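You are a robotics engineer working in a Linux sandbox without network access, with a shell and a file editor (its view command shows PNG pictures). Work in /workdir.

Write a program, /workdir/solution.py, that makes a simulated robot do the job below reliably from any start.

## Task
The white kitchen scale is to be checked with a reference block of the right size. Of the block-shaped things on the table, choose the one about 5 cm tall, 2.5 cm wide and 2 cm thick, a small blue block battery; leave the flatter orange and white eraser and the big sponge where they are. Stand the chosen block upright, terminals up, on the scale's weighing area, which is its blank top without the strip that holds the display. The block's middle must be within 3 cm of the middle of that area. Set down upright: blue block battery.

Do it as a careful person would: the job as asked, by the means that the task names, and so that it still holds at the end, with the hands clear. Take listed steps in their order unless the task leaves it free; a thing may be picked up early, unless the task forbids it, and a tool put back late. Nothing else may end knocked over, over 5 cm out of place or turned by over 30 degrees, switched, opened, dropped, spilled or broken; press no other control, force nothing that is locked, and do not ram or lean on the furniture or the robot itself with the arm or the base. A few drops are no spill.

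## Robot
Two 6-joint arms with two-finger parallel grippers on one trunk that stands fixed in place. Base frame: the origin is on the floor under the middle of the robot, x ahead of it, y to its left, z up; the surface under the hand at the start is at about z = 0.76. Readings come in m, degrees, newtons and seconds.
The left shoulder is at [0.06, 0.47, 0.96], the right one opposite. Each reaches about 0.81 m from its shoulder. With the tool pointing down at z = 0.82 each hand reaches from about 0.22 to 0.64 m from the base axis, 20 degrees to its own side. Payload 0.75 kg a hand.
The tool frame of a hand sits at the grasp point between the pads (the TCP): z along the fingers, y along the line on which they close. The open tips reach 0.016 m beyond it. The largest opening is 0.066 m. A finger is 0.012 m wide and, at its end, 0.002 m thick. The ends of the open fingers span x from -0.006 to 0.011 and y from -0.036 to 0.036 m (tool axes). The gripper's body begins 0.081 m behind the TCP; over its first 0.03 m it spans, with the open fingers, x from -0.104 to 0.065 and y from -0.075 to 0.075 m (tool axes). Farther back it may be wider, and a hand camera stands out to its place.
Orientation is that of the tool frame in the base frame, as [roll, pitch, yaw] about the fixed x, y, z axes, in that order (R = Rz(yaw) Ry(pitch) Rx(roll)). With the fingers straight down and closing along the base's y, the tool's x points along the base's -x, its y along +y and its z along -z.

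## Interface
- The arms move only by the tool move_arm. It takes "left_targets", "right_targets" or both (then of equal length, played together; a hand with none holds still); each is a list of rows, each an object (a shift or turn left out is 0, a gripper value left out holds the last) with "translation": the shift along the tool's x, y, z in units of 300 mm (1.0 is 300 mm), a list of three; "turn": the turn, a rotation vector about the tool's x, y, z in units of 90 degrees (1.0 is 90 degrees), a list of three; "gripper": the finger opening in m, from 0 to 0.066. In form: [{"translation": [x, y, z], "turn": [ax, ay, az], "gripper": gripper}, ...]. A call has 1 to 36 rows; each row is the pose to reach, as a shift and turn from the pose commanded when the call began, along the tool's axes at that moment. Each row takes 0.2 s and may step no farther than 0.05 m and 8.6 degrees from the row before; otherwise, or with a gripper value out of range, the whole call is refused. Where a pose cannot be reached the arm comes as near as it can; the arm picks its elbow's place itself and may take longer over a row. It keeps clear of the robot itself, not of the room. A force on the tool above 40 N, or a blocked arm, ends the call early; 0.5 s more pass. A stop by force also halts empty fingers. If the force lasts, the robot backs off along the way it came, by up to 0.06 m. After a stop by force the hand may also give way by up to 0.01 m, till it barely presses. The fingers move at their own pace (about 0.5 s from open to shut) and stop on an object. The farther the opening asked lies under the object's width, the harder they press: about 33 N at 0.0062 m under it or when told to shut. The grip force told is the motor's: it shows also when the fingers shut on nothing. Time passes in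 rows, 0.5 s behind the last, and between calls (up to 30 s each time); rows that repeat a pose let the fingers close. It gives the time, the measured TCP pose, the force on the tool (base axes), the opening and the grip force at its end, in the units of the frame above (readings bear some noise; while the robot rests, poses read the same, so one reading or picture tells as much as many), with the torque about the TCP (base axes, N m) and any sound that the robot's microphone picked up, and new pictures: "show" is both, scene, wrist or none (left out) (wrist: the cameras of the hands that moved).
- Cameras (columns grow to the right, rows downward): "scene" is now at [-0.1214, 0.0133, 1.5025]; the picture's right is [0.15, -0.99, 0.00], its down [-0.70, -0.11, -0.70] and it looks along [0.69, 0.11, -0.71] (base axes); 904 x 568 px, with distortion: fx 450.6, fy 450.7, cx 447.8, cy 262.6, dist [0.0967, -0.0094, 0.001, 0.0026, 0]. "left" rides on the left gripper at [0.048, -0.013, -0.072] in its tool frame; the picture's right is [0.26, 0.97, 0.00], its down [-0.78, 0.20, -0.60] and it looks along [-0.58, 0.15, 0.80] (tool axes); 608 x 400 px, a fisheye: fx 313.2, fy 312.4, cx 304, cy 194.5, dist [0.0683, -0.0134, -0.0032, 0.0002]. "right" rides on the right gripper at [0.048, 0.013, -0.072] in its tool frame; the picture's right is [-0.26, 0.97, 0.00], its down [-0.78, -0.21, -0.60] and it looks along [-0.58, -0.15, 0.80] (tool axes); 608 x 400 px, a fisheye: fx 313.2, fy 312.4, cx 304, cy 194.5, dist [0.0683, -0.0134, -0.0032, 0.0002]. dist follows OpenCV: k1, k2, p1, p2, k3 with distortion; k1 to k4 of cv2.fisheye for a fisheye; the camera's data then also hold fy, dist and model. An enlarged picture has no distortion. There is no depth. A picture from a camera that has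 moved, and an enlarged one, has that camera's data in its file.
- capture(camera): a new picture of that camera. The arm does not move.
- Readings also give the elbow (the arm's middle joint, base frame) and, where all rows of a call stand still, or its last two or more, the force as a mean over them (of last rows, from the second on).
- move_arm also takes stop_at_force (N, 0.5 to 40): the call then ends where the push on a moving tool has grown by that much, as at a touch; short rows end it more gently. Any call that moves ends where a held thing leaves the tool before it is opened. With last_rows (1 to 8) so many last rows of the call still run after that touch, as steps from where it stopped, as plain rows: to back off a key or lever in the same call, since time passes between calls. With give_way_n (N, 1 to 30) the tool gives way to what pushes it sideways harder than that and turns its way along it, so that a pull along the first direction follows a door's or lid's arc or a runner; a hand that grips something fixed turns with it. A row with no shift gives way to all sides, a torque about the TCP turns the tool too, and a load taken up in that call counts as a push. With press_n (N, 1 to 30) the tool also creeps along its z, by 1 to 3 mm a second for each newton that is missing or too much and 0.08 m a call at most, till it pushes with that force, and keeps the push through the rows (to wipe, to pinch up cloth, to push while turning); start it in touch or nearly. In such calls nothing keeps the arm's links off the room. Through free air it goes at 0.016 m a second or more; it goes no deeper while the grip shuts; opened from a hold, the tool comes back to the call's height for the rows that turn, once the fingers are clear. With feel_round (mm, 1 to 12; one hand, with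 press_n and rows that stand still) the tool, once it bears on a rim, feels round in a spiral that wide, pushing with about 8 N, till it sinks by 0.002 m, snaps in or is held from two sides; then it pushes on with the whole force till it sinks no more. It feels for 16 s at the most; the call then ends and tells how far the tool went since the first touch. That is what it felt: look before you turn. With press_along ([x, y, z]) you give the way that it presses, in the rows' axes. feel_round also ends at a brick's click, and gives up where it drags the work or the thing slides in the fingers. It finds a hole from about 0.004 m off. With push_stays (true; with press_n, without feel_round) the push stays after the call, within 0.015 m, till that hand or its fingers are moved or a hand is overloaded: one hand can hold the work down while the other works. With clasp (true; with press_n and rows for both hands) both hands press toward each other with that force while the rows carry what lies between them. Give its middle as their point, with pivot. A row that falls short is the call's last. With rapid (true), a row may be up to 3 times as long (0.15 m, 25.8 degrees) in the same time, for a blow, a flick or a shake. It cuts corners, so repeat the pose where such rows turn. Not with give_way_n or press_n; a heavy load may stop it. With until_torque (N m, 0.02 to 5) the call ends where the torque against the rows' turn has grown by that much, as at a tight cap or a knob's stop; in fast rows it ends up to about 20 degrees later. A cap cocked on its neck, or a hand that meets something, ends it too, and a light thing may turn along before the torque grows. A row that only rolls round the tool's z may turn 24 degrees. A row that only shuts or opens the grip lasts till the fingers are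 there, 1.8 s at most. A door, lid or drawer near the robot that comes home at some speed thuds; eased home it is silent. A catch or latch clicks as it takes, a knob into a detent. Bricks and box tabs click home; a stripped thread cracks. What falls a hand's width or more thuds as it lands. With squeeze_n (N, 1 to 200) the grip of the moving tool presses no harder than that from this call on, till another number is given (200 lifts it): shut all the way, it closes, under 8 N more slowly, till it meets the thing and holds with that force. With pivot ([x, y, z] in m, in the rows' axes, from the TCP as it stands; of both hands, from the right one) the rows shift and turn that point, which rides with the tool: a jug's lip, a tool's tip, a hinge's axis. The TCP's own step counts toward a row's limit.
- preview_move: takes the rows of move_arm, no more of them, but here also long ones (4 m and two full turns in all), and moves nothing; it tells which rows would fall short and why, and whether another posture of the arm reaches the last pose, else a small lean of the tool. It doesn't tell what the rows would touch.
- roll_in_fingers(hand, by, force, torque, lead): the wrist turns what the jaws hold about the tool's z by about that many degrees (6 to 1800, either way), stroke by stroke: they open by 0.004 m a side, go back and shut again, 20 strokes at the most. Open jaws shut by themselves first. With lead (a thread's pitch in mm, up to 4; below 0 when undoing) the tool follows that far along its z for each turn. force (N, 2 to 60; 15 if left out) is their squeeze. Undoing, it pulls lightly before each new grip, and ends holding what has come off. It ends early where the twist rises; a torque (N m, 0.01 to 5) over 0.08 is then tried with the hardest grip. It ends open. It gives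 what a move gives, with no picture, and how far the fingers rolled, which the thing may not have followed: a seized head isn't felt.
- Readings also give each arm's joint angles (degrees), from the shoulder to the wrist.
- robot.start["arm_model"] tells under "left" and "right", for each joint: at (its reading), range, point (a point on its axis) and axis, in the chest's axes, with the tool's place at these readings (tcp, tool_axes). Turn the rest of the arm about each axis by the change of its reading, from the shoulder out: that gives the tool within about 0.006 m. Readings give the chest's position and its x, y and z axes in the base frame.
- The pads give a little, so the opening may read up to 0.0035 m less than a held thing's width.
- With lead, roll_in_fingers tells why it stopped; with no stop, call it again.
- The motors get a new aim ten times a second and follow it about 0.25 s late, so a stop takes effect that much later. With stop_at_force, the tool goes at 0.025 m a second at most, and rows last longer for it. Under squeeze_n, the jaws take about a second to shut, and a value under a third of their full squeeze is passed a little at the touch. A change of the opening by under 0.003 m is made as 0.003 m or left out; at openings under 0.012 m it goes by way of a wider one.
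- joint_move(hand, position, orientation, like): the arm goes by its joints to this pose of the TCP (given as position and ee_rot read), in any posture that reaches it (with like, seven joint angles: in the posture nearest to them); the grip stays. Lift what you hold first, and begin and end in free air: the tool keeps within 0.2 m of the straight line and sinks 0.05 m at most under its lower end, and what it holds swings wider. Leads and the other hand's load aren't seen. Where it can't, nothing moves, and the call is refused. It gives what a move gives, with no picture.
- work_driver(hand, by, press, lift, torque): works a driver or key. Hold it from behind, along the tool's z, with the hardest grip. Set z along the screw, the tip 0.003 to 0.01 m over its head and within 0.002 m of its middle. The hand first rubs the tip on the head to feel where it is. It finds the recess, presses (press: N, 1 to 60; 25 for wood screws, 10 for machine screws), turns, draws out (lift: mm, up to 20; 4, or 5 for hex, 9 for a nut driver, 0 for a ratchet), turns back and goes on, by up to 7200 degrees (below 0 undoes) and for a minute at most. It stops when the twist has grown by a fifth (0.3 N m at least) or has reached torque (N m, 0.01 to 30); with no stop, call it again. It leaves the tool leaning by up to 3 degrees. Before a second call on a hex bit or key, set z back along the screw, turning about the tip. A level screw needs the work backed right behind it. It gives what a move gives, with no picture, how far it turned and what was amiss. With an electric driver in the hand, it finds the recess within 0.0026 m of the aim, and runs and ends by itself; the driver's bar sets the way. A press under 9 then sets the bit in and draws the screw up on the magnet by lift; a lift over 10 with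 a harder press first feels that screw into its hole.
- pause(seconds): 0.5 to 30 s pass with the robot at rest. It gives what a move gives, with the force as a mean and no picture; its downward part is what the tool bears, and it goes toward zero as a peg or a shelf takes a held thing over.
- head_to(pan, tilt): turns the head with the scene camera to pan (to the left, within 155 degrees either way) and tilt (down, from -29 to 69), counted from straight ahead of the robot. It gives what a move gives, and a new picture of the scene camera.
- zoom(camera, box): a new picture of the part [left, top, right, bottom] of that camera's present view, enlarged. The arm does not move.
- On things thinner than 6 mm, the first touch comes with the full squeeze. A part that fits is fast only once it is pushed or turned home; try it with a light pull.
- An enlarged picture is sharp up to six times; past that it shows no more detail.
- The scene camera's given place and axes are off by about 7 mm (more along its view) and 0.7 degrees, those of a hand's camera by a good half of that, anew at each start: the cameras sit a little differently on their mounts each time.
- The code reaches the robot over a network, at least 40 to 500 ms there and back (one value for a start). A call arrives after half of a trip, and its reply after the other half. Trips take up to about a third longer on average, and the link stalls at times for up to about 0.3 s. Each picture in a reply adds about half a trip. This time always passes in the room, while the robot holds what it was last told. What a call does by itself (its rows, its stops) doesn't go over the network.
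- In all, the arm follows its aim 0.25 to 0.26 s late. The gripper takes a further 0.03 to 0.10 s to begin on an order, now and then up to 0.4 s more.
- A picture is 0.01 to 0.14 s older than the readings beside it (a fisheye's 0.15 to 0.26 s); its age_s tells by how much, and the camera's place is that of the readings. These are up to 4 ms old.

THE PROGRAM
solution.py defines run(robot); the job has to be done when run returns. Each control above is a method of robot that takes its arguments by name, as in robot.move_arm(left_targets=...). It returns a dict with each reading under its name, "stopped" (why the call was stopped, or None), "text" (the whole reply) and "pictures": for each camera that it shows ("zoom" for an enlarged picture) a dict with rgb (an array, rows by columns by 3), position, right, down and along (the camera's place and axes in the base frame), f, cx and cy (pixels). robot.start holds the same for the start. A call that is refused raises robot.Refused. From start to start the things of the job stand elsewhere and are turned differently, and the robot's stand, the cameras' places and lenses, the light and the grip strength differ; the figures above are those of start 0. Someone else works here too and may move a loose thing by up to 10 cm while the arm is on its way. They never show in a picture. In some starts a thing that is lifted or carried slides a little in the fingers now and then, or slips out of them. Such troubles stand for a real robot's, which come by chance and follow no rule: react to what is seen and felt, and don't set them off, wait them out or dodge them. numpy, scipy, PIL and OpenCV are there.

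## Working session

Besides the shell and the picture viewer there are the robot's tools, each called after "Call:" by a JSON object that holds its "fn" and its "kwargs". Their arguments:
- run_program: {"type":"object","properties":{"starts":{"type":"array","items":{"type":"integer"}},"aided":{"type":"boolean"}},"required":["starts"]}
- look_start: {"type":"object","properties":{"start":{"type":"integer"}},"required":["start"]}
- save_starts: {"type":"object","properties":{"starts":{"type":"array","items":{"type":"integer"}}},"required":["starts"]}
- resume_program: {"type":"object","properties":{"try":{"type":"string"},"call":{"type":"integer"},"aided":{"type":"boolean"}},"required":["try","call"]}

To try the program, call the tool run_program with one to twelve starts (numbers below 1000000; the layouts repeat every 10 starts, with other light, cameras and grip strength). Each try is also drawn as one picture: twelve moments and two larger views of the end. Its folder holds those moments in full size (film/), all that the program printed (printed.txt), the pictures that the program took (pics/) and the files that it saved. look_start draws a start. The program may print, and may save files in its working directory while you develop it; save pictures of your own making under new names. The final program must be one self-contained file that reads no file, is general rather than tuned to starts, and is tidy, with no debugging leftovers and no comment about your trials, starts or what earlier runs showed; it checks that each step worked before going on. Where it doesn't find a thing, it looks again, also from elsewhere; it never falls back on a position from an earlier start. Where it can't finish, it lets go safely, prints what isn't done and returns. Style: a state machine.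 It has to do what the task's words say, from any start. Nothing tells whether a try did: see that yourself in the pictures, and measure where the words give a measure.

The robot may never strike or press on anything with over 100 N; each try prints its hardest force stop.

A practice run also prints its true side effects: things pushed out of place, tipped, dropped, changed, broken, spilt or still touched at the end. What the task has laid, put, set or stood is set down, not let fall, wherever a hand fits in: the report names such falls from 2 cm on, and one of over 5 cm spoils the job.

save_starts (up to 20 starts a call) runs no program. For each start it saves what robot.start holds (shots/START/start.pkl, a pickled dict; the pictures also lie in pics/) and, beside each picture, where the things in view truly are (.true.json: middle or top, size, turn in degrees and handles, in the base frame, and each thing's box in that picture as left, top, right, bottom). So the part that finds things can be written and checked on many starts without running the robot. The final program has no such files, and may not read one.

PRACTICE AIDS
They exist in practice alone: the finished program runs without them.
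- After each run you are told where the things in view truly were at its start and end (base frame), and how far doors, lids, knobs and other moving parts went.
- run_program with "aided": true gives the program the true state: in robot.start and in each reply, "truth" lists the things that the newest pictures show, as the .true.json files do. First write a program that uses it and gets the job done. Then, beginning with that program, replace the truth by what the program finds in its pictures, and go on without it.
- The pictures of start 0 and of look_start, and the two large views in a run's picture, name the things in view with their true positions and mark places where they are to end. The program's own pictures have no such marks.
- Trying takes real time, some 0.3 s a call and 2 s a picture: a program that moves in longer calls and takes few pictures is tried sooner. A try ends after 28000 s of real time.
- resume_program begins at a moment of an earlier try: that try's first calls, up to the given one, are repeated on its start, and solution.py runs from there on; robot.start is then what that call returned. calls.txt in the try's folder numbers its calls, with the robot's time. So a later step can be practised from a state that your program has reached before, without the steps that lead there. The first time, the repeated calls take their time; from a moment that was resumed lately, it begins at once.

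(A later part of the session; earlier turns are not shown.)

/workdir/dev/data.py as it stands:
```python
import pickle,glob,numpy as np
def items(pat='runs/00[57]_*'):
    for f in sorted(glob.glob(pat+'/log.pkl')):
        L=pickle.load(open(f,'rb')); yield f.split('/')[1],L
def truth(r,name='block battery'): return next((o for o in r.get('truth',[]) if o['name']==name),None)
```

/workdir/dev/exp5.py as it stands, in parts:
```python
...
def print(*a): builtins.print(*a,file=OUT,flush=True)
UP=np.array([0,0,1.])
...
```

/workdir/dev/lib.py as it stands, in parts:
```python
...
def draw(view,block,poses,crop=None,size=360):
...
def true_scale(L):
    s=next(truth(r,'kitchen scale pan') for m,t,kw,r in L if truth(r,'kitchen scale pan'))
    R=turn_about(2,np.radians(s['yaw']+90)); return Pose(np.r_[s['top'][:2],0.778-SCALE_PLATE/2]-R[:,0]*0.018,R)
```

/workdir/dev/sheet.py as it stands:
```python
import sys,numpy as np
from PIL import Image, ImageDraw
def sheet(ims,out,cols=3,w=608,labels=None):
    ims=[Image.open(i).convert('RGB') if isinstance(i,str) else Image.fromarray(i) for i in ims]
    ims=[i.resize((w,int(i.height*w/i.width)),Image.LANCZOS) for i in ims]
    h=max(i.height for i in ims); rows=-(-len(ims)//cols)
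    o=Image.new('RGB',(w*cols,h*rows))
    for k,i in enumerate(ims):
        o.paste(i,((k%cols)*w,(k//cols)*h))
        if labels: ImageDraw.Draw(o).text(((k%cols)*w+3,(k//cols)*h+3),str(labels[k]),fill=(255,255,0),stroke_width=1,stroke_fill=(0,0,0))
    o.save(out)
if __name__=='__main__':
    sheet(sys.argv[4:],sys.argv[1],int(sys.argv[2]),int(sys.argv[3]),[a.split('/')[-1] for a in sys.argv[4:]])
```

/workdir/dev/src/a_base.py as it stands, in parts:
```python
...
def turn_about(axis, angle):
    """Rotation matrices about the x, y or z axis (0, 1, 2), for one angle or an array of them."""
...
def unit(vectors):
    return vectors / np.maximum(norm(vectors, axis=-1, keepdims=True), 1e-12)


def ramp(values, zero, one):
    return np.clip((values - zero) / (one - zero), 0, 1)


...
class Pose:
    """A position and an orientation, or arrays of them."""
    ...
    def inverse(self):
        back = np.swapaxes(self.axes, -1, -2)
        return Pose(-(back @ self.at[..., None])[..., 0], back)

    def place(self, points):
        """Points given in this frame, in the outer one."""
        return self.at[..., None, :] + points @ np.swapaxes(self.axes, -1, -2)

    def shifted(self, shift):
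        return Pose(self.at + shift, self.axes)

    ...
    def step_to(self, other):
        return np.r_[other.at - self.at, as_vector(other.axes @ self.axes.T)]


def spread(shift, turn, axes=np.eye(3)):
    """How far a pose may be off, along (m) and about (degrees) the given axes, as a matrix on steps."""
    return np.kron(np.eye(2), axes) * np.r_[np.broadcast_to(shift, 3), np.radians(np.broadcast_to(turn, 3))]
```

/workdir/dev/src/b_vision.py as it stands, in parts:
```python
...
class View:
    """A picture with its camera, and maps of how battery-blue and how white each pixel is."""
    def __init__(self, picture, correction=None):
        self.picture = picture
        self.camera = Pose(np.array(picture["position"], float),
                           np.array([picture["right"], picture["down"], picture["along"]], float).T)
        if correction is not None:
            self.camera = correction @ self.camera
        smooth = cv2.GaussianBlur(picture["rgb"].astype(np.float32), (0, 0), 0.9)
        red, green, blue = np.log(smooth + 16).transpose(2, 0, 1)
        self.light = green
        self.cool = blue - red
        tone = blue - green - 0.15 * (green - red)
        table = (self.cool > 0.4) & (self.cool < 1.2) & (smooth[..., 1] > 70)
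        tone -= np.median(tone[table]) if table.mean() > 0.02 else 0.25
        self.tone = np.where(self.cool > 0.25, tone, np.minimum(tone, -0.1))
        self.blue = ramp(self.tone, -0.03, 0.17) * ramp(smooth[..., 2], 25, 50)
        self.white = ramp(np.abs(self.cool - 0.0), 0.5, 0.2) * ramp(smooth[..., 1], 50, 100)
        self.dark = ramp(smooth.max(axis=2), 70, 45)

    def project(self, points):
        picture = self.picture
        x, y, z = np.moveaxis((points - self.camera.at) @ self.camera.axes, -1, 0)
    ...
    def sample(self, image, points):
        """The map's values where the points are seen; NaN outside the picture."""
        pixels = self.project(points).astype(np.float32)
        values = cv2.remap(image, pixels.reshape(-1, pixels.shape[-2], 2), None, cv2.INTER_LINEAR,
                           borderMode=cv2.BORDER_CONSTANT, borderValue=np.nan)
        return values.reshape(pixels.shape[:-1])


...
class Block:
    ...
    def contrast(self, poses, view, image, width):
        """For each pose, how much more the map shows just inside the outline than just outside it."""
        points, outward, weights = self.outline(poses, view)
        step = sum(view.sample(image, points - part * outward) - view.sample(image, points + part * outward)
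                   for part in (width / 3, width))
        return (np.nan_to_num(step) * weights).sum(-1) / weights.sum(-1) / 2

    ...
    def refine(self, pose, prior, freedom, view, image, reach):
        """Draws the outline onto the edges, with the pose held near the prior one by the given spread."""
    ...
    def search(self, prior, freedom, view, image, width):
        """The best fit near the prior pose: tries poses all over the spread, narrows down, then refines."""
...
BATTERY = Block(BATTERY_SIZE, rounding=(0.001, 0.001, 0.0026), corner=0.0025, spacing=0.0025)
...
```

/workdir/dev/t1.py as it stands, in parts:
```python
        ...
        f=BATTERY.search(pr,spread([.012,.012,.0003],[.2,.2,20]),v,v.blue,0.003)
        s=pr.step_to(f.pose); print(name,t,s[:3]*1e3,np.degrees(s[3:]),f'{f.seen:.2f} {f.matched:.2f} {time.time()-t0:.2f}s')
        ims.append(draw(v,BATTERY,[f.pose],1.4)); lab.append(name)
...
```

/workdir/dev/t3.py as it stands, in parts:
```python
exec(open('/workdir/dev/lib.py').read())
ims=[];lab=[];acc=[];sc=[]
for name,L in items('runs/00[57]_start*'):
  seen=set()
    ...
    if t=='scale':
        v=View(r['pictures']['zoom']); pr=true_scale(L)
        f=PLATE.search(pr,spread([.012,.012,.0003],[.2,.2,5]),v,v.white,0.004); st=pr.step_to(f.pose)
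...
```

View /workdir/dev/a.png

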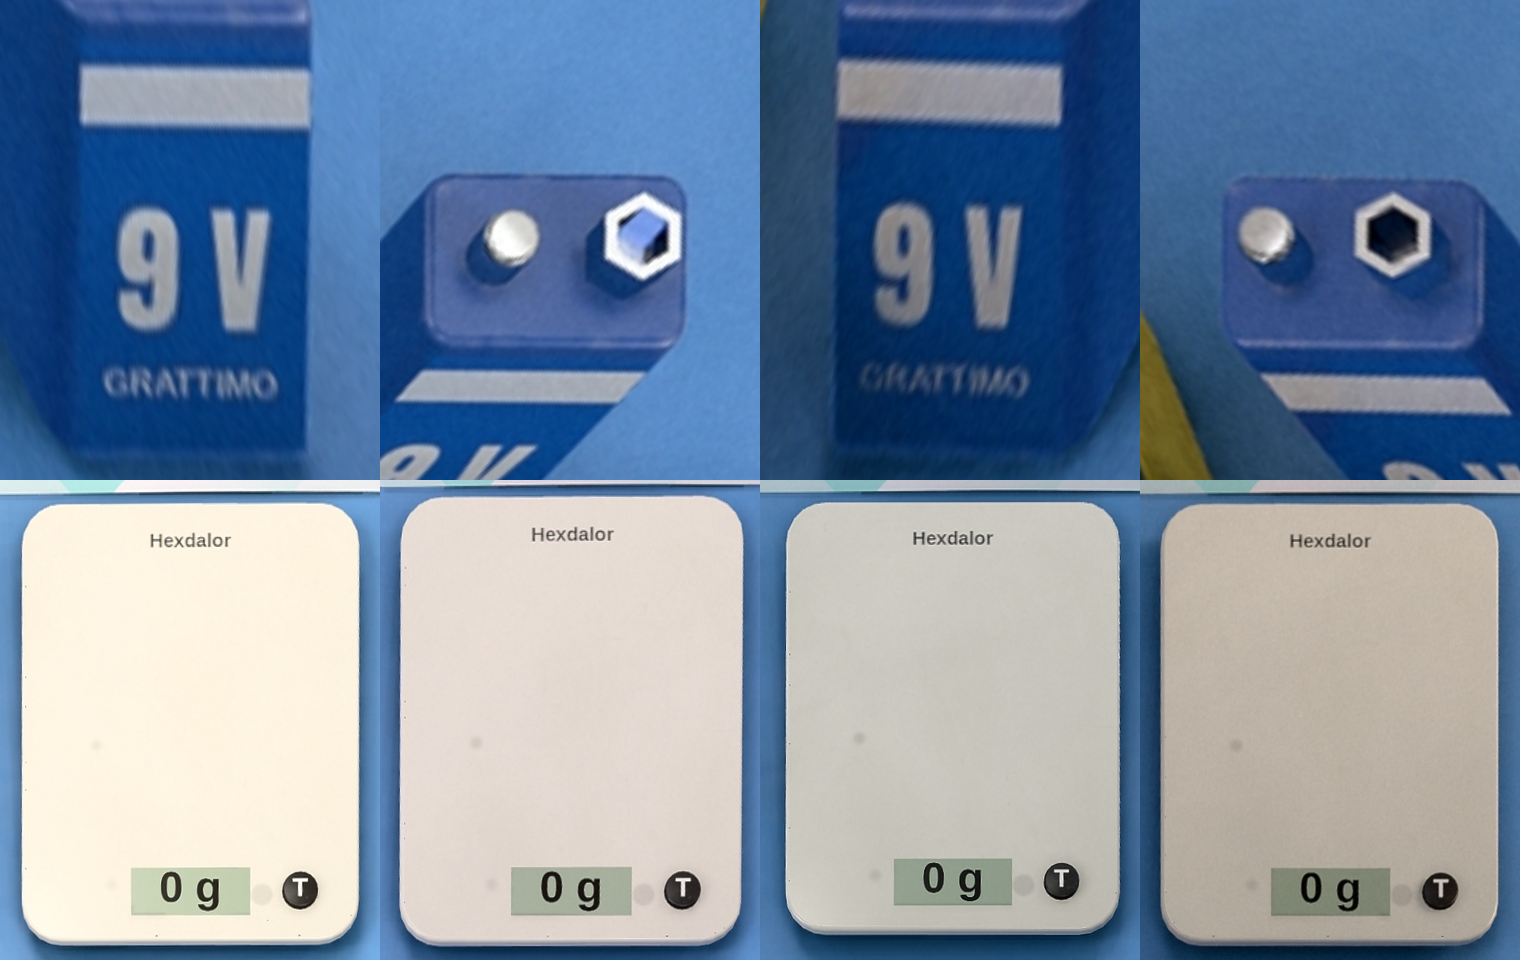

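```bash
cd /workdir && cat > dev/src/c_find.py <<'E'
FLIPS = [np.eye(3)] + [turn_about(axis, np.pi) for axis in range(3)]
RESTS = [np.eye(3), turn_about(0, -np.pi / 2), turn_about(1, np.pi / 2)]  # standing, lying flat, lying on edge


class TableGrid:
    """Square cells over the part of the table that the arms can reach."""
    CELL = 0.002
    CORNER = np.array([0.16, -0.56])
    SHAPE = (320, 560)

    @classmethod
    def points(cls, height):
        cells = np.moveaxis(np.indices(cls.SHAPE), 0, -1)
        return np.dstack([cls.CORNER + cls.CELL * cells, np.full(cls.SHAPE, TABLE_Z + height)])

    @classmethod
    def read(cls, image, points):
        cells = np.clip(np.rint((points[..., :2] - cls.CORNER) / cls.CELL).astype(int), 0, np.array(cls.SHAPE) - 1)
        return image[cells[..., 0], cells[..., 1]]

    @classmethod
    def disc(cls, radius):
        return cv2.getStructuringElement(cv2.MORPH_ELLIPSE, (2 * round(radius / cls.CELL) + 1,) * 2)


def slid_to_height(pose, view, z):
    """The pose moved along its line of sight to the given height."""
    ray = pose.at - view.camera.at
    return pose.shifted(ray * (z - pose.at[2]) / ray[2])


def levelled(pose):
    return Pose(pose.at, turn_about(2, np.arctan2(pose.axes[1, 0], pose.axes[0, 0])))


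def find_scale(view, known=None):
    """The pose of the scale's top plate, or None. A known pose settles at which end the display is."""
    points = TableGrid.points(SCALE_SIZE[2])[::2, ::2]
    white = np.nan_to_num(view.sample((view.white - 0.5) * (1 - view.dark), points))
    cells = np.moveaxis(np.mgrid[-40:41, -40:41], 0, -1) * 2 * TableGrid.CELL
    best = (-np.inf, None)
    for yaw in np.radians(np.arange(0, 180, 6)):
        axes = turn_about(2, yaw)
        beyond = (np.abs(cells @ axes[:2, :2]) - SCALE_SIZE[:2] / 2).max(-1)
        inside, ring = beyond < 0, (beyond > 0) & (beyond < 0.014)
        score = cv2.filter2D(white, -1, inside / inside.sum() - ring / ring.sum(), borderType=cv2.BORDER_CONSTANT)
        if score.max() > best[0]:
            best = (score.max(), Pose(points.reshape(-1, 3)[score.argmax()] - UP * SCALE_PLATE / 2, axes))
    fit = PLATE.search(best[1], spread((0.008, 0.008, 0.006), (0.4, 0.4, 3)), view, view.white, 0.004)
    if best[0] < 0.3 or fit.matched * fit.seen < 0.45:
        return None
    scale = levelled(slid_to_height(fit.pose, view, best[1].at[2]))
    ends = [scale, Pose(scale.at, scale.axes @ FLIPS[3])]
    if known is not None:
        return max(ends, key=lambda end: end.axes[:, 0] @ known.axes[:, 0])
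    strip = np.array([[x, y, SCALE_PLATE / 2] for x in np.linspace(-0.093, -0.079, 5)
                      for y in np.r_[np.linspace(-0.026, 0.026, 12), np.linspace(-0.061, -0.049, 5)]])
    return min(ends, key=lambda end: np.percentile(view.sample(view.light, end.place(strip)), 60))


def pan_middle(scale):
    return scale.at + PAN_OFFSET * scale.axes[:, 0] + UP * SCALE_PLATE / 2


class Relief:
    """How high the things on the table stand, apart from the battery."""
    LOW, TALL = 0.012, 0.033

    def __init__(self, view, scale):
        def footprint(mask, height, least):
            foot, top = (view.sample(mask.astype(np.float32), TableGrid.points(z)) > 0.5 for z in (0, height))
            return cv2.morphologyEx((foot & top).astype(np.uint8), cv2.MORPH_OPEN, TableGrid.disc(least / 2))

        coloured = (view.tone < -0.55) | (view.cool < -0.55)
        _, labels, stats, _ = cv2.connectedComponentsWithStats(footprint(view.tone < -0.09, self.LOW, 0.012))
        small = (stats[labels, cv2.CC_STAT_AREA] * TableGrid.CELL ** 2 < 0.006) & (labels > 0)
        tall = cv2.morphologyEx(footprint(coloured, self.TALL, 0.012), cv2.MORPH_CLOSE, TableGrid.disc(0.02))
        tall = cv2.morphologyEx(tall, cv2.MORPH_OPEN, TableGrid.disc(0.012))
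        self.others = np.max([0.002 * (labels > 0), self.LOW * (small | footprint(coloured, self.LOW, 0.012)),
                              self.TALL * tall], axis=0)
        self.put_scale(scale)

    def put_scale(self, scale):
        inside = (np.abs(scale.inverse().place(TableGrid.points(0))[..., :2]) < SCALE_SIZE[:2] / 2).all(-1)
        self.heights = np.maximum(self.others, SCALE_SIZE[2] * inside).astype(np.float32)
        self.near = cv2.dilate(self.heights, TableGrid.disc(0.004))
        self.wide = np.mean([cv2.dilate(self.heights, TableGrid.disc(r)) for r in (0.008, 0.012, 0.018)], axis=0)

    @staticmethod
    def room(points, heights):
        """How far the points are above the things under them."""
        return points[..., 2] - TABLE_Z - TableGrid.read(heights, points)

    def support(self, point):
        """The height of the surface on which a small thing at this place rests."""
        height = float(TableGrid.read(self.heights, point))
        return 0.0 if np.isclose(height, self.LOW) else height


def rest_height(axes):
    """How high the battery's middle is over its lowest point."""
    return np.abs(axes[..., 2, :]) @ BATTERY_SIZE / 2


def mismatch(poses, view, spot):
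    """For each pose, the area in which the picture round the spot differs from a battery with terminals and label."""
    sight = unit(spot - view.camera.at)
    across = unit(np.cross(sight, view.camera.axes[:, 1]))
    pace = 0.0008
    cells = np.moveaxis(np.mgrid[-46:47, -46:47], 0, -1) * pace
    points = spot + cells @ np.array([across, np.cross(sight, across)])
    tone = view.sample(view.tone, points).ravel()
    blue, pale = ramp(tone, 0.0, 0.1), ramp(tone, -0.01, -0.1)
    half = BATTERY_SIZE / 2
    areas = []
    for pose in poses:
        eye = pose.inverse().place(view.camera.at[None])[0]
        rays = (points.reshape(-1, 3) - view.camera.at) @ pose.axes + 1e-9
        crossings = np.array([(-half - eye) / rays, (half - eye) / rays])
        enter, leave = crossings.min(0).max(-1), crossings.max(0).min(-1)
        body = enter < leave
        x, y, z = (eye + enter[:, None] * rays).T
        label = body & (y < 1e-6 - half[1])
        cost = np.where(body, 0.5 * (1 - blue) + 0.5 * pale, blue)
        cost = np.where(label & (np.abs(x) < 0.009) & (z > -0.016) & (z < 0.004), 0.15, cost)
        cost = np.where(label & (np.abs(x) < 0.0112) & (z > 0.0115) & (z < 0.0175), blue + 0.3 * (1 - pale), cost)
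        for (middle, inner, outer), rise in product(((-0.00635, 0, 0.0028), (0.00635, 0.0026, 0.004)), (1, 2, 3)):
            depth = (half[2] + 0.001 * rise - eye[2]) / rays[:, 2]
            radius = norm(eye[:2] + depth[:, None] * rays[:, :2] - [middle, 0], axis=1)
            metal = (radius < outer) & (~body | (depth < enter))
            cost = np.where(metal, 0.15, cost)
            if rise == 3 and eye[2] > half[2]:
                cost = np.where(metal & (radius > inner), 1.5 * (1 - pale), cost)
        areas.append(np.nansum(cost) * pace ** 2)
    return np.array(areas)


def blue_spots(view, count):
    """Places where the picture has a blue patch of about the battery's size, the best first."""
    points = TableGrid.points(0.02)
    blue = np.nan_to_num(view.sample(ramp(view.tone, 0.03, 0.13) * (1 - view.dark), points))
    blue = cv2.morphologyEx(cv2.morphologyEx(blue, cv2.MORPH_OPEN, TableGrid.disc(0.002)), cv2.MORPH_CLOSE, TableGrid.disc(0.008))
    score = cv2.GaussianBlur(blue, (0, 0), 0.011 / TableGrid.CELL) - cv2.GaussianBlur(blue, (0, 0), 0.03 / TableGrid.CELL)
    peaks = (score == cv2.dilate(score, TableGrid.disc(0.02))) & (score > 0.08)
    return points[peaks][np.argsort(-score[peaks])[:count]]


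def fit_battery(view, spot, relief):
    """The battery's pose, if it is what the picture shows at the spot, in whichever way it rests; else None."""
    freedom = spread((0.012, 0.012, 0.004), (0.7, 0.7, 20))
    fits = []
    for rest, floor in product(RESTS, (0.0, SCALE_SIZE[2], Relief.TALL)):
        middle = slid_to_height(Pose(spot, rest), view, TABLE_Z + floor + rest_height(rest)).at
        around = middle + 0.008 * np.r_[np.eye(3), -np.eye(3)]
        if min(abs(relief.support(point) - floor) for point in around) > 0.004:
            continue
        for yaw in np.radians(np.arange(0, 180, 18)):
            prior = Pose(middle, turn_about(2, yaw) @ rest)
            fits.append((BATTERY.refine(prior, prior, freedom, view, view.blue, 0.007), middle[2]))
    fits = sorted((entry for entry in fits if entry[0].matched * entry[0].seen > 0.4), key=lambda entry: -entry[0].matched)[:10]
    if not fits:
        return None
    poses = [(Pose(fit.pose.at, fit.pose.axes @ flip), z) for (fit, z), flip in product(fits, FLIPS)]
    areas = mismatch([pose for pose, _ in poses], view, spot)
    pose, z = poses[areas.argmin()]
    return slid_to_height(pose, view, z) if areas.min() < 0.0006 else None
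E
cat > dev/t4.py <<'E'
exec(open('/workdir/dev/lib.py').read())
ims=[];lab=[]
for name,L in items('runs/00[57]_start*'):
  for m,t,kw,r in L:
    b=truth(r)
    if t in('survey','final') and 'scene' in r.get('pictures',{}):
        v=View(r['pictures']['scene']); t0=time.time(); sc=find_scale(v); t1=time.time()
        if sc is None: print(name,t,'no scale'); continue
        st=true_scale(L).step_to(sc); rel=Relief(v,sc); t2=time.time(); sp=blue_spots(v,4)
        print(name,t,st[:3]*1e3,np.degrees(st[5]).round(1),f'{t1-t0:.2f} {t2-t1:.2f}',b and ((sp-b['centre'])[:,:2]*1e3).round().tolist())
        if t=='survey':
            im=cv2.remap(v.picture['rgb'],v.project(TableGrid.points(0.02)).astype(np.float32),None,cv2.INTER_LINEAR)
            h=np.repeat((rel.heights/0.035*255).astype(np.uint8)[...,None],3,2); ims+=[np.ascontiguousarray(im[::-1,::-1]),np.ascontiguousarray(h[::-1,::-1])]
    if t=='bat':
        v=View(r['pictures']['zoom']); t0=time.time(); sp=blue_spots(v,3); p=fit_battery(v,sp[0],rel)
        print('    bat',b['yaw'],b['tilt'],f'{time.time()-t0:.2f}',p and ((p.at-b['centre'])*1e3,p.axes[:,2],np.degrees(np.arctan2(p.axes[1,0],p.axes[0,0])).round(1)))
sheet(ims[:16],'dev/a.png',4,420)
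E
python3 dev/t4.py
```

```text
005_start0 survey [0.1 7.2 0. ] -0.3 1.41 0.26 [[-7.0, 10.0], [177.0, -232.0]]
    bat -36.0 0 0.59 (array([-0.2,  7.9, -1.5]), array([ 0., -0.,  1.]), np.float64(-36.7))
005_start0 final [-0.1  7.4  0. ] -0.2 1.25 0.28 [[25.0, 6.0], [123.0, -62.0]]
    bat -58.0 0 0.72 (array([-0.9,  5.9, -1.5]), array([-0., -0.,  1.]), np.float64(-57.1))
005_start5 survey [7.9 7.7 0. ] -0.6 1.04 0.23 [[7.0, 2.0], [141.0, -400.0]]
    bat -112.0 0 0.64 (array([11.3,  5.7, -1.5]), array([-0., -0.,  1.]), np.float64(-113.4))
005_start5 final [7.7 8.  0. ] -0.5 1.01 0.15 [[29.0, -3.0], [123.0, -85.0]]
    bat -141.0 0 0.74 (array([ 5.8,  5.9, -1.5]), array([-0.,  0.,  1.]), np.float64(-143.5))
005_start7 survey [2.1 0.9 0. ] -0.7 1.22 0.25 [[2.0, 8.0], [54.0, -394.0]]
    bat -19.0 0 0.80 (array([ 8.3,  4.9, -1.5]), array([0., 0., 1.]), np.float64(-21.8))
005_start7 final [2.1 1.1 0. ] -0.7 1.18 0.26 [[17.0, 2.0], [115.0, -62.0]]
    bat -52.0 0 1.26 (array([ 1. , -1.4, -1.5]), array([-0., -0.,  1.]), np.float64(-51.6))
007_start11 survey [ 3.  -5.2  0. ] -0.4 1.03 0.15 [[0.0, -8.0], [138.0, -310.0]]
    bat 85.0 0 0.63 (array([ 2. , -7.8, -1.5]), array([-0.,  0.,  1.]), np.float64(85.3))
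007_start11 final [ 3.1 -5.2  0. ] -0.4 0.99 0.16 [[-24.0, -12.0], [146.0, -288.0]]
    bat 101.0 90 1.00 (array([ -9.1, -10.1,  13.5]), array([-0.,  0., -1.]), np.float64(101.4))
007_start12 survey [15.5 -2.3  0. ] 0.0 1.19 0.20 [[7.0, -3.0], [67.0, -355.0]]
    bat -164.0 0 0.82 (array([13.5, -2.4, -1.5]), array([0., 0., 1.]), np.float64(-167.0))
007_start12 final [15.7 -2.3  0. ] 0.0 0.99 0.11 [[2.0, -5.0], [48.0, -359.0]]
    bat 149.0 90 0.62 (array([13.3, -3.4, -0.3]), array([ 0.5,  0.9, -0. ]), np.float64(149.1))
007_start13 survey [-11.9   1.8   0. ] 0.0 0.92 0.18 [[-18.0, -3.0], [168.0, -261.0]]
    bat 50.0 0 0.70 (array([-13.9,  -1.9,  -1.5]), array([-0., -0.,  1.]), np.float64(47.9))
007_start13 final [-12.1   2.1   0. ] -0.0 1.03 0.17 [[0.0, -1.0], [104.0, -75.0]]
    bat 29.0 0 0.83 (array([-15.1,   0.8,  -1.5]), array([-0., -0.,  1.]), np.float64(21.8))
007_start15 survey [0.7 1.7 0. ] 0.5 1.17 0.20 [[-7.0, -4.0], [133.0, -402.0]]
    bat -112.0 0 0.89 (array([-4.2, -1. , -1.5]), array([-0., -0.,  1.]), np.float64(-112.3))
007_start15 final [0.5 2.  0. ] 0.6 1.19 0.21 [[21.0, -8.0], [115.0, -86.0]]
    bat -142.0 0 0.82 (array([-2.4,  1.3, -1.5]), array([-0.,  0.,  1.]), np.float64(-143.9))
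007_start16 survey [-2.6 -1.   0. ] 0.0 1.03 0.15 [[-6.0, -0.0], [96.0, -330.0]]
    bat 137.0 0 0.68 (array([-5.2, -0.3, -1.5]), array([0., 0., 1.]), np.float64(137.4))
007_start16 final [-2.4 -0.9  0. ] 0.1 1.16 0.25 [[12.0, -6.0], [124.0, -76.0]]
    bat 122.0 0 0.83 (array([-3.5, -2.1, -1.5]), array([-0., -0.,  1.]), np.float64(123.8))
007_start18 survey [-3.9  6.5  0. ] 0.5 0.94 0.18 [[-10.0, 5.0], [58.0, -333.0]]
    bat 155.0 0 0.66 (array([-9.4,  3.2, -1.5]), array([-0., -0.,  1.]), np.float64(156.7))
007_start18 final [-3.7  6.2  0. ] 0.5 1.19 0.24 [[11.0, 5.0], [113.0, -87.0]]
    bat 124.0 0 0.73 (array([-5.4,  5.6, -1.5]), array([-0., -0.,  1.]), np.float64(128.5))
007_start4 survey [-4.8  5.7  0. ] 0.4 0.92 0.17 [[-17.0, 5.0], [233.0, -253.0], [-107.0, 189.0], [-109.0, 289.0]]
    bat -11.0 0 0.55 (array([-10.1,   1.6,  -1.5]), array([ 0., -0., -1.]), np.float64(-66.5))
007_start4 final [-4.8  5.7  0. ] 0.4 0.96 0.16 [[14.0, 10.0], [108.0, -96.0], [-232.0, 310.0], [-232.0, 272.0]]
    bat -45.0 0 0.88 (array([-6.9,  5. , -1.5]), array([-0.,  0.,  1.]), np.float64(-38.8))
007_start6 survey [-2.2  2.9  0. ] 0.7 1.11 0.22 [[-10.0, 4.0], [96.0, -324.0]]
    bat 137.0 0 0.90 (array([-7.9,  4.1, -1.5]), array([0., 0., 1.]), np.float64(138.2))
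007_start6 final [-2.5  3.2  0. ] 0.6 1.16 0.26 [[16.0, -0.0], [124.0, -70.0]]
    bat 123.0 0 0.88 (array([-3.2,  3. , -1.5]), array([-0.,  0.,  1.]), np.float64(126.0))
007_start8 survey [ 9.8 12.1  0. ] 0.4 1.09 0.20 [[6.0, 13.0], [72.0, -329.0]]
    bat 155.0 0 0.82 (array([ 7.7, 12.7, -1.5]), array([-0., -0.,  1.]), np.float64(155.5))
007_start8 final [ 9.7 12.1  0. ] 0.4 1.13 0.18 [[23.0, 11.0], [127.0, -81.0]]
    bat 129.0 0 0.83 (array([ 7.1, 11.4, -1.5]), array([-0., -0.,  1.]), np.float64(134.4))
007_start9 survey [ -2.3 -11.3   0. ] -0.1 1.21 0.20 [[-3.0, -12.0], [53.0, -442.0]]
    bat 101.0 0 0.75 (array([ -2.1, -12. ,  -1.5]), array([-0.,  0.,  1.]), np.float64(100.4))
007_start9 final [ -2.3 -11.3   0. ] -0.1 1.17 0.26 [[8.0, -18.0], [-24.0, -18.0], [64.0, -440.0]]
    bat 88.0 90 0.72 (array([ -0.1, -11.7,  -0.3]), array([-1.,  0., -0.]), np.float64(87.2))
```

```bash
cd /workdir && cat > dev/t5.py <<'E'
exec(open('/workdir/dev/lib.py').read())
ims=[];lab=[]
class Flat:
    def support(s,p): return 0.0
for name,k in (('007_start4',0),('007_start11',-1),('007_start12',-1),('007_start9',-1)):
    L=next(items('runs/'+name))[1]; r=[r for m,t,kw,r in L if t=='bat'][k]
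    v=View(r['pictures']['zoom']); sp=blue_spots(v,3); p=fit_battery(v,sp[0],Flat()); print(name,(sp[0]-truth(r)['centre'])*1e3)
    ims.append(draw(v,BATTERY,[p],1.6))
    v.picture=dict(v.picture,rgb=(np.dstack([ramp(v.tone,0,-.15),v.blue,v.blue])*255).astype(np.uint8)); ims.append(draw(v,BATTERY,[p],1.6))
sheet(ims,'dev/b.png',4,380)
E
python3 dev/t5.py; python3 -c "
import sys; sys.path.insert(0,'dev')
from PIL import Image
a=Image.open('dev/a.png').crop((0,0,1680,480)).resize((1520,434)); b=Image.open('dev/b.png'); o=Image.new('RGB',(1520,434+b.height)); o.paste(a,(0,0)); o.paste(b,(0,434)); o.save('dev/a.png')"
```

```text
007_start4 [-17.   3.  -4.]
007_start11 [-18. -12.  11.]
007_start12 [ 2. -5. 11.]
007_start9 [ -8. -14.  11.]
```

View /workdir/dev/a.png

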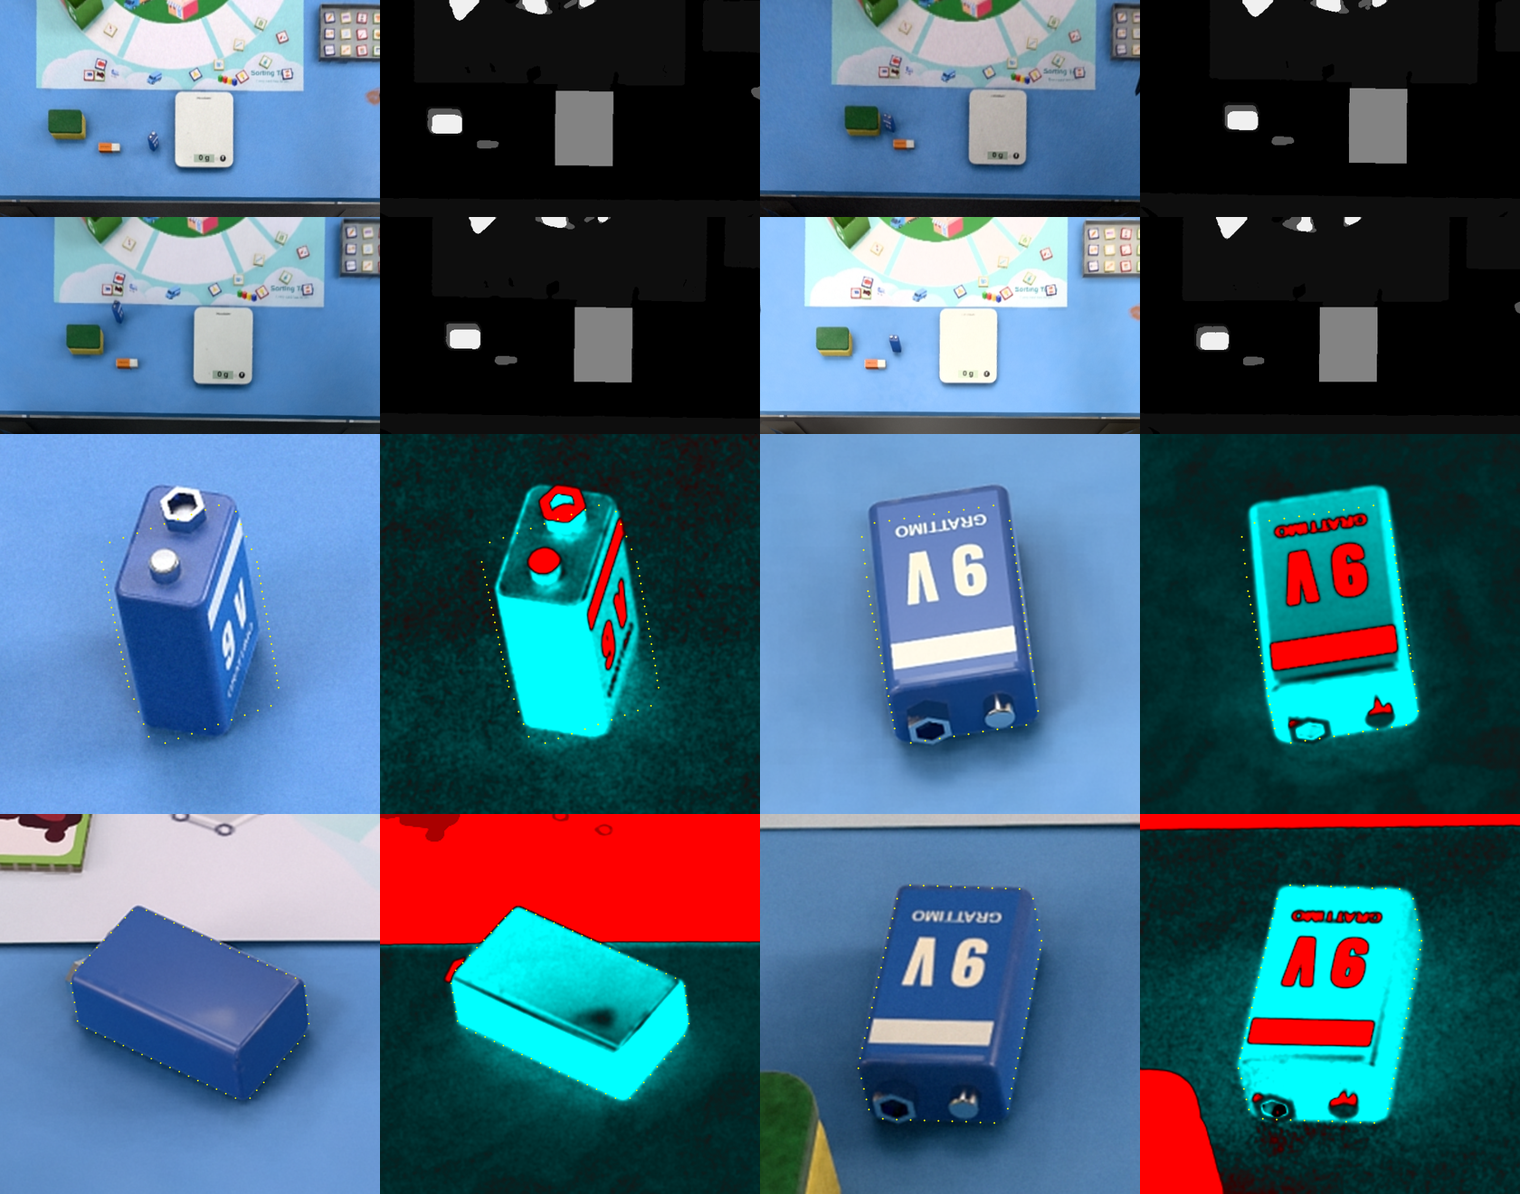

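```bash
cd /workdir && python3 - <<'E'
f='dev/src/b_vision.py'; s=open(f).read()
old=s[s.index("        tone = blue - green - 0.15"):s.index("        self.blue = ")]
new='''        table = (self.cool > 0.4) & (self.cool < 1.2) & (smooth[..., 1] > 70)

        def beyond_table(values, usual):
            return values - (np.median(values[table]) if table.mean() > 0.02 else usual)

        matt = beyond_table(blue - green - 0.1 * (green - red), 0.28)
        glossy = beyond_table(blue - green - 0.5 * (green - red), 0.12)
        self.tone = np.where(self.cool > 0.25, np.maximum(matt, glossy), np.minimum(matt, -0.1))
'''
s=s.replace(old,new).replace("np.abs(self.cool - 0.0)","np.abs(self.cool)")
open(f,'w').write(s)
f='dev/src/c_find.py'; s=open(f).read()
s=s.replace('''    blue, pale = ramp(tone, 0.0, 0.1), ramp(tone, -0.01, -0.1)
''','''    light = np.clip(100 * (np.nan_to_num(view.sample(view.light, points)) - 3.1), 0, 255).astype(np.uint8)
    speck = ramp(cv2.absdiff(light, cv2.medianBlur(light, 11)).ravel().astype(float), 6, 30)
    blue, pale = ramp(tone, 0.02, 0.11), ramp(tone, -0.01, -0.1)
''')
s=s.replace("(z < 0.004), 0.15, cost)","(z < 0.004), 0.25 - 0.5 * pale, cost)")
s=s.replace("cost = np.where(metal, 0.15, cost)","cost = np.where(metal, 0.3 - 1.5 * speck, cost)")
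s=s.replace("1.5 * (1 - pale), cost)","0.3 + 0.5 * blue - 1.5 * np.maximum(speck, pale * body), cost)")
s=s.replace('''            prior = Pose(middle, turn_about(2, yaw) @ rest)
            fits.append((BATTERY.refine(prior, prior, freedom, view, view.blue, 0.007), middle[2]))''','''            tried = Pose(middle + shifts, turn_about(2, np.full(len(shifts), yaw)) @ rest)
            prior = tried[BATTERY.contrast(tried, view, view.blue, 0.005).argmax()]
            fits.append((BATTERY.refine(prior, prior, freedom, view, view.blue, 0.004), middle[2]))''')
s=s.replace('''    fits = []
    for rest''','''    shifts = np.array(list(product(np.linspace(-0.016, 0.016, 9), np.linspace(-0.009, 0.009, 7), [0])))
    fits = []
    for rest''')
s=s.replace("    pose, z = poses[areas.argmin()]\n","    pose, z = poses[areas.argmin()]\n    DBG.append((np.sort(areas)*1e6,[poses[i][0] for i in np.argsort(areas)],fits[0][0].matched))\n")
s="DBG=[]\n"+s
open(f,'w').write(s)
E
cat > dev/t6.py <<'E'
exec(open('/workdir/dev/lib.py').read())
class Flat:
    def __init__(s,sc): s.sc=sc
    def support(s,p): return 0.018*(np.abs(s.sc.inverse().place(p[None])[0,:2])<SCALE_SIZE[:2]/2).all()
for name,L in items('runs/00[57]_start*'):
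  for m,t,kw,r in L:
    b=truth(r)
    if t=='bat':
        v=View(r['pictures']['zoom']); t0=time.time(); sp=blue_spots(v,3); p=fit_battery(v,sp[0],Flat(true_scale(L)))
        A,P,mt=DBG[-1]; alt=next((a for a,q in zip(A,P) if q.axes[:,2]@p.axes[:,2]<0.7),None)
        print(name,b['yaw'],b['tilt'],f'{time.time()-t0:.2f}',p.axes[:,2],np.degrees(np.arctan2(p.axes[1,0],p.axes[0,0])).round(1),f'cost {A[0]:.0f} alt {alt:.0f} matched {mt:.2f}')
E
python3 dev/t6.py
```

```text
005_start0 -36.0 0 1.13 [ 0. -0.  1.] -37.0 cost 90 alt 295 matched 0.91
005_start0 -58.0 0 0.99 [-0. -0.  1.] -57.3 cost 68 alt 277 matched 0.94
005_start5 -112.0 0 0.81 [-0. -0.  1.] -113.4 cost 95 alt 303 matched 0.96
005_start5 -141.0 0 1.05 [-0.  0.  1.] -142.2 cost 84 alt 308 matched 0.96
005_start7 -19.0 0 1.02 [0. 0. 1.] -22.1 cost 115 alt 265 matched 0.93
005_start7 -52.0 0 1.08 [ 0. -0.  1.] -52.5 cost 46 alt 234 matched 0.93
007_start11 85.0 0 1.02 [-0.  0.  1.] 84.9 cost 3 alt 123 matched 1.00
007_start11 101.0 90 1.05 [-1.  -0.2  0. ] 101.0 cost 25 alt 258 matched 0.98
007_start12 -164.0 0 1.23 [-0.  0.  1.] -167.3 cost 56 alt 159 matched 0.84
007_start12 149.0 90 0.68 [ 0.5  0.9 -0. ] 149.2 cost 168 alt 193 matched 0.92
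007_start13 50.0 0 0.86 [-0. -0.  1.] 48.2 cost 62 alt 189 matched 0.94
007_start13 29.0 0 0.82 [-0.  0.  1.] 23.6 cost 44 alt 171 matched 0.82
007_start15 -112.0 0 0.77 [-0. -0.  1.] -112.1 cost 139 alt 339 matched 0.95
007_start15 -142.0 0 0.86 [-0.  0.  1.] -142.4 cost 94 alt 300 matched 0.96
007_start16 137.0 0 0.78 [0. 0. 1.] 137.2 cost 30 alt 142 matched 1.00
007_start16 122.0 0 1.25 [-0.  0.  1.] 122.7 cost 42 alt 155 matched 1.00
007_start18 155.0 0 1.24 [-0. -0.  1.] 156.5 cost 66 alt 172 matched 0.98
007_start18 124.0 0 1.03 [-0. -0.  1.] 126.6 cost 55 alt 160 matched 1.00
007_start4 -11.0 0 0.99 [-0. -0.  1.] -10.5 cost 39 alt 211 matched 0.87
007_start4 -45.0 0 0.89 [-0.  0.  1.] -40.4 cost 85 alt 266 matched 0.86
007_start6 137.0 0 0.78 [0. 0. 1.] 137.9 cost 23 alt 135 matched 0.99
007_start6 123.0 0 0.75 [-0.  0.  1.] 124.8 cost 41 alt 144 matched 1.00
007_start8 155.0 0 1.03 [ 0. -0.  1.] 155.7 cost 105 alt 219 matched 0.96
007_start8 129.0 0 1.21 [-0. -0.  1.] 132.8 cost 45 alt 161 matched 1.00
007_start9 101.0 0 1.13 [-0.  0.  1.] 100.1 cost 28 alt 132 matched 0.94
007_start9 88.0 90 0.76 [-1.  0. -0.] 87.4 cost 134 alt 355 matched 0.89
```

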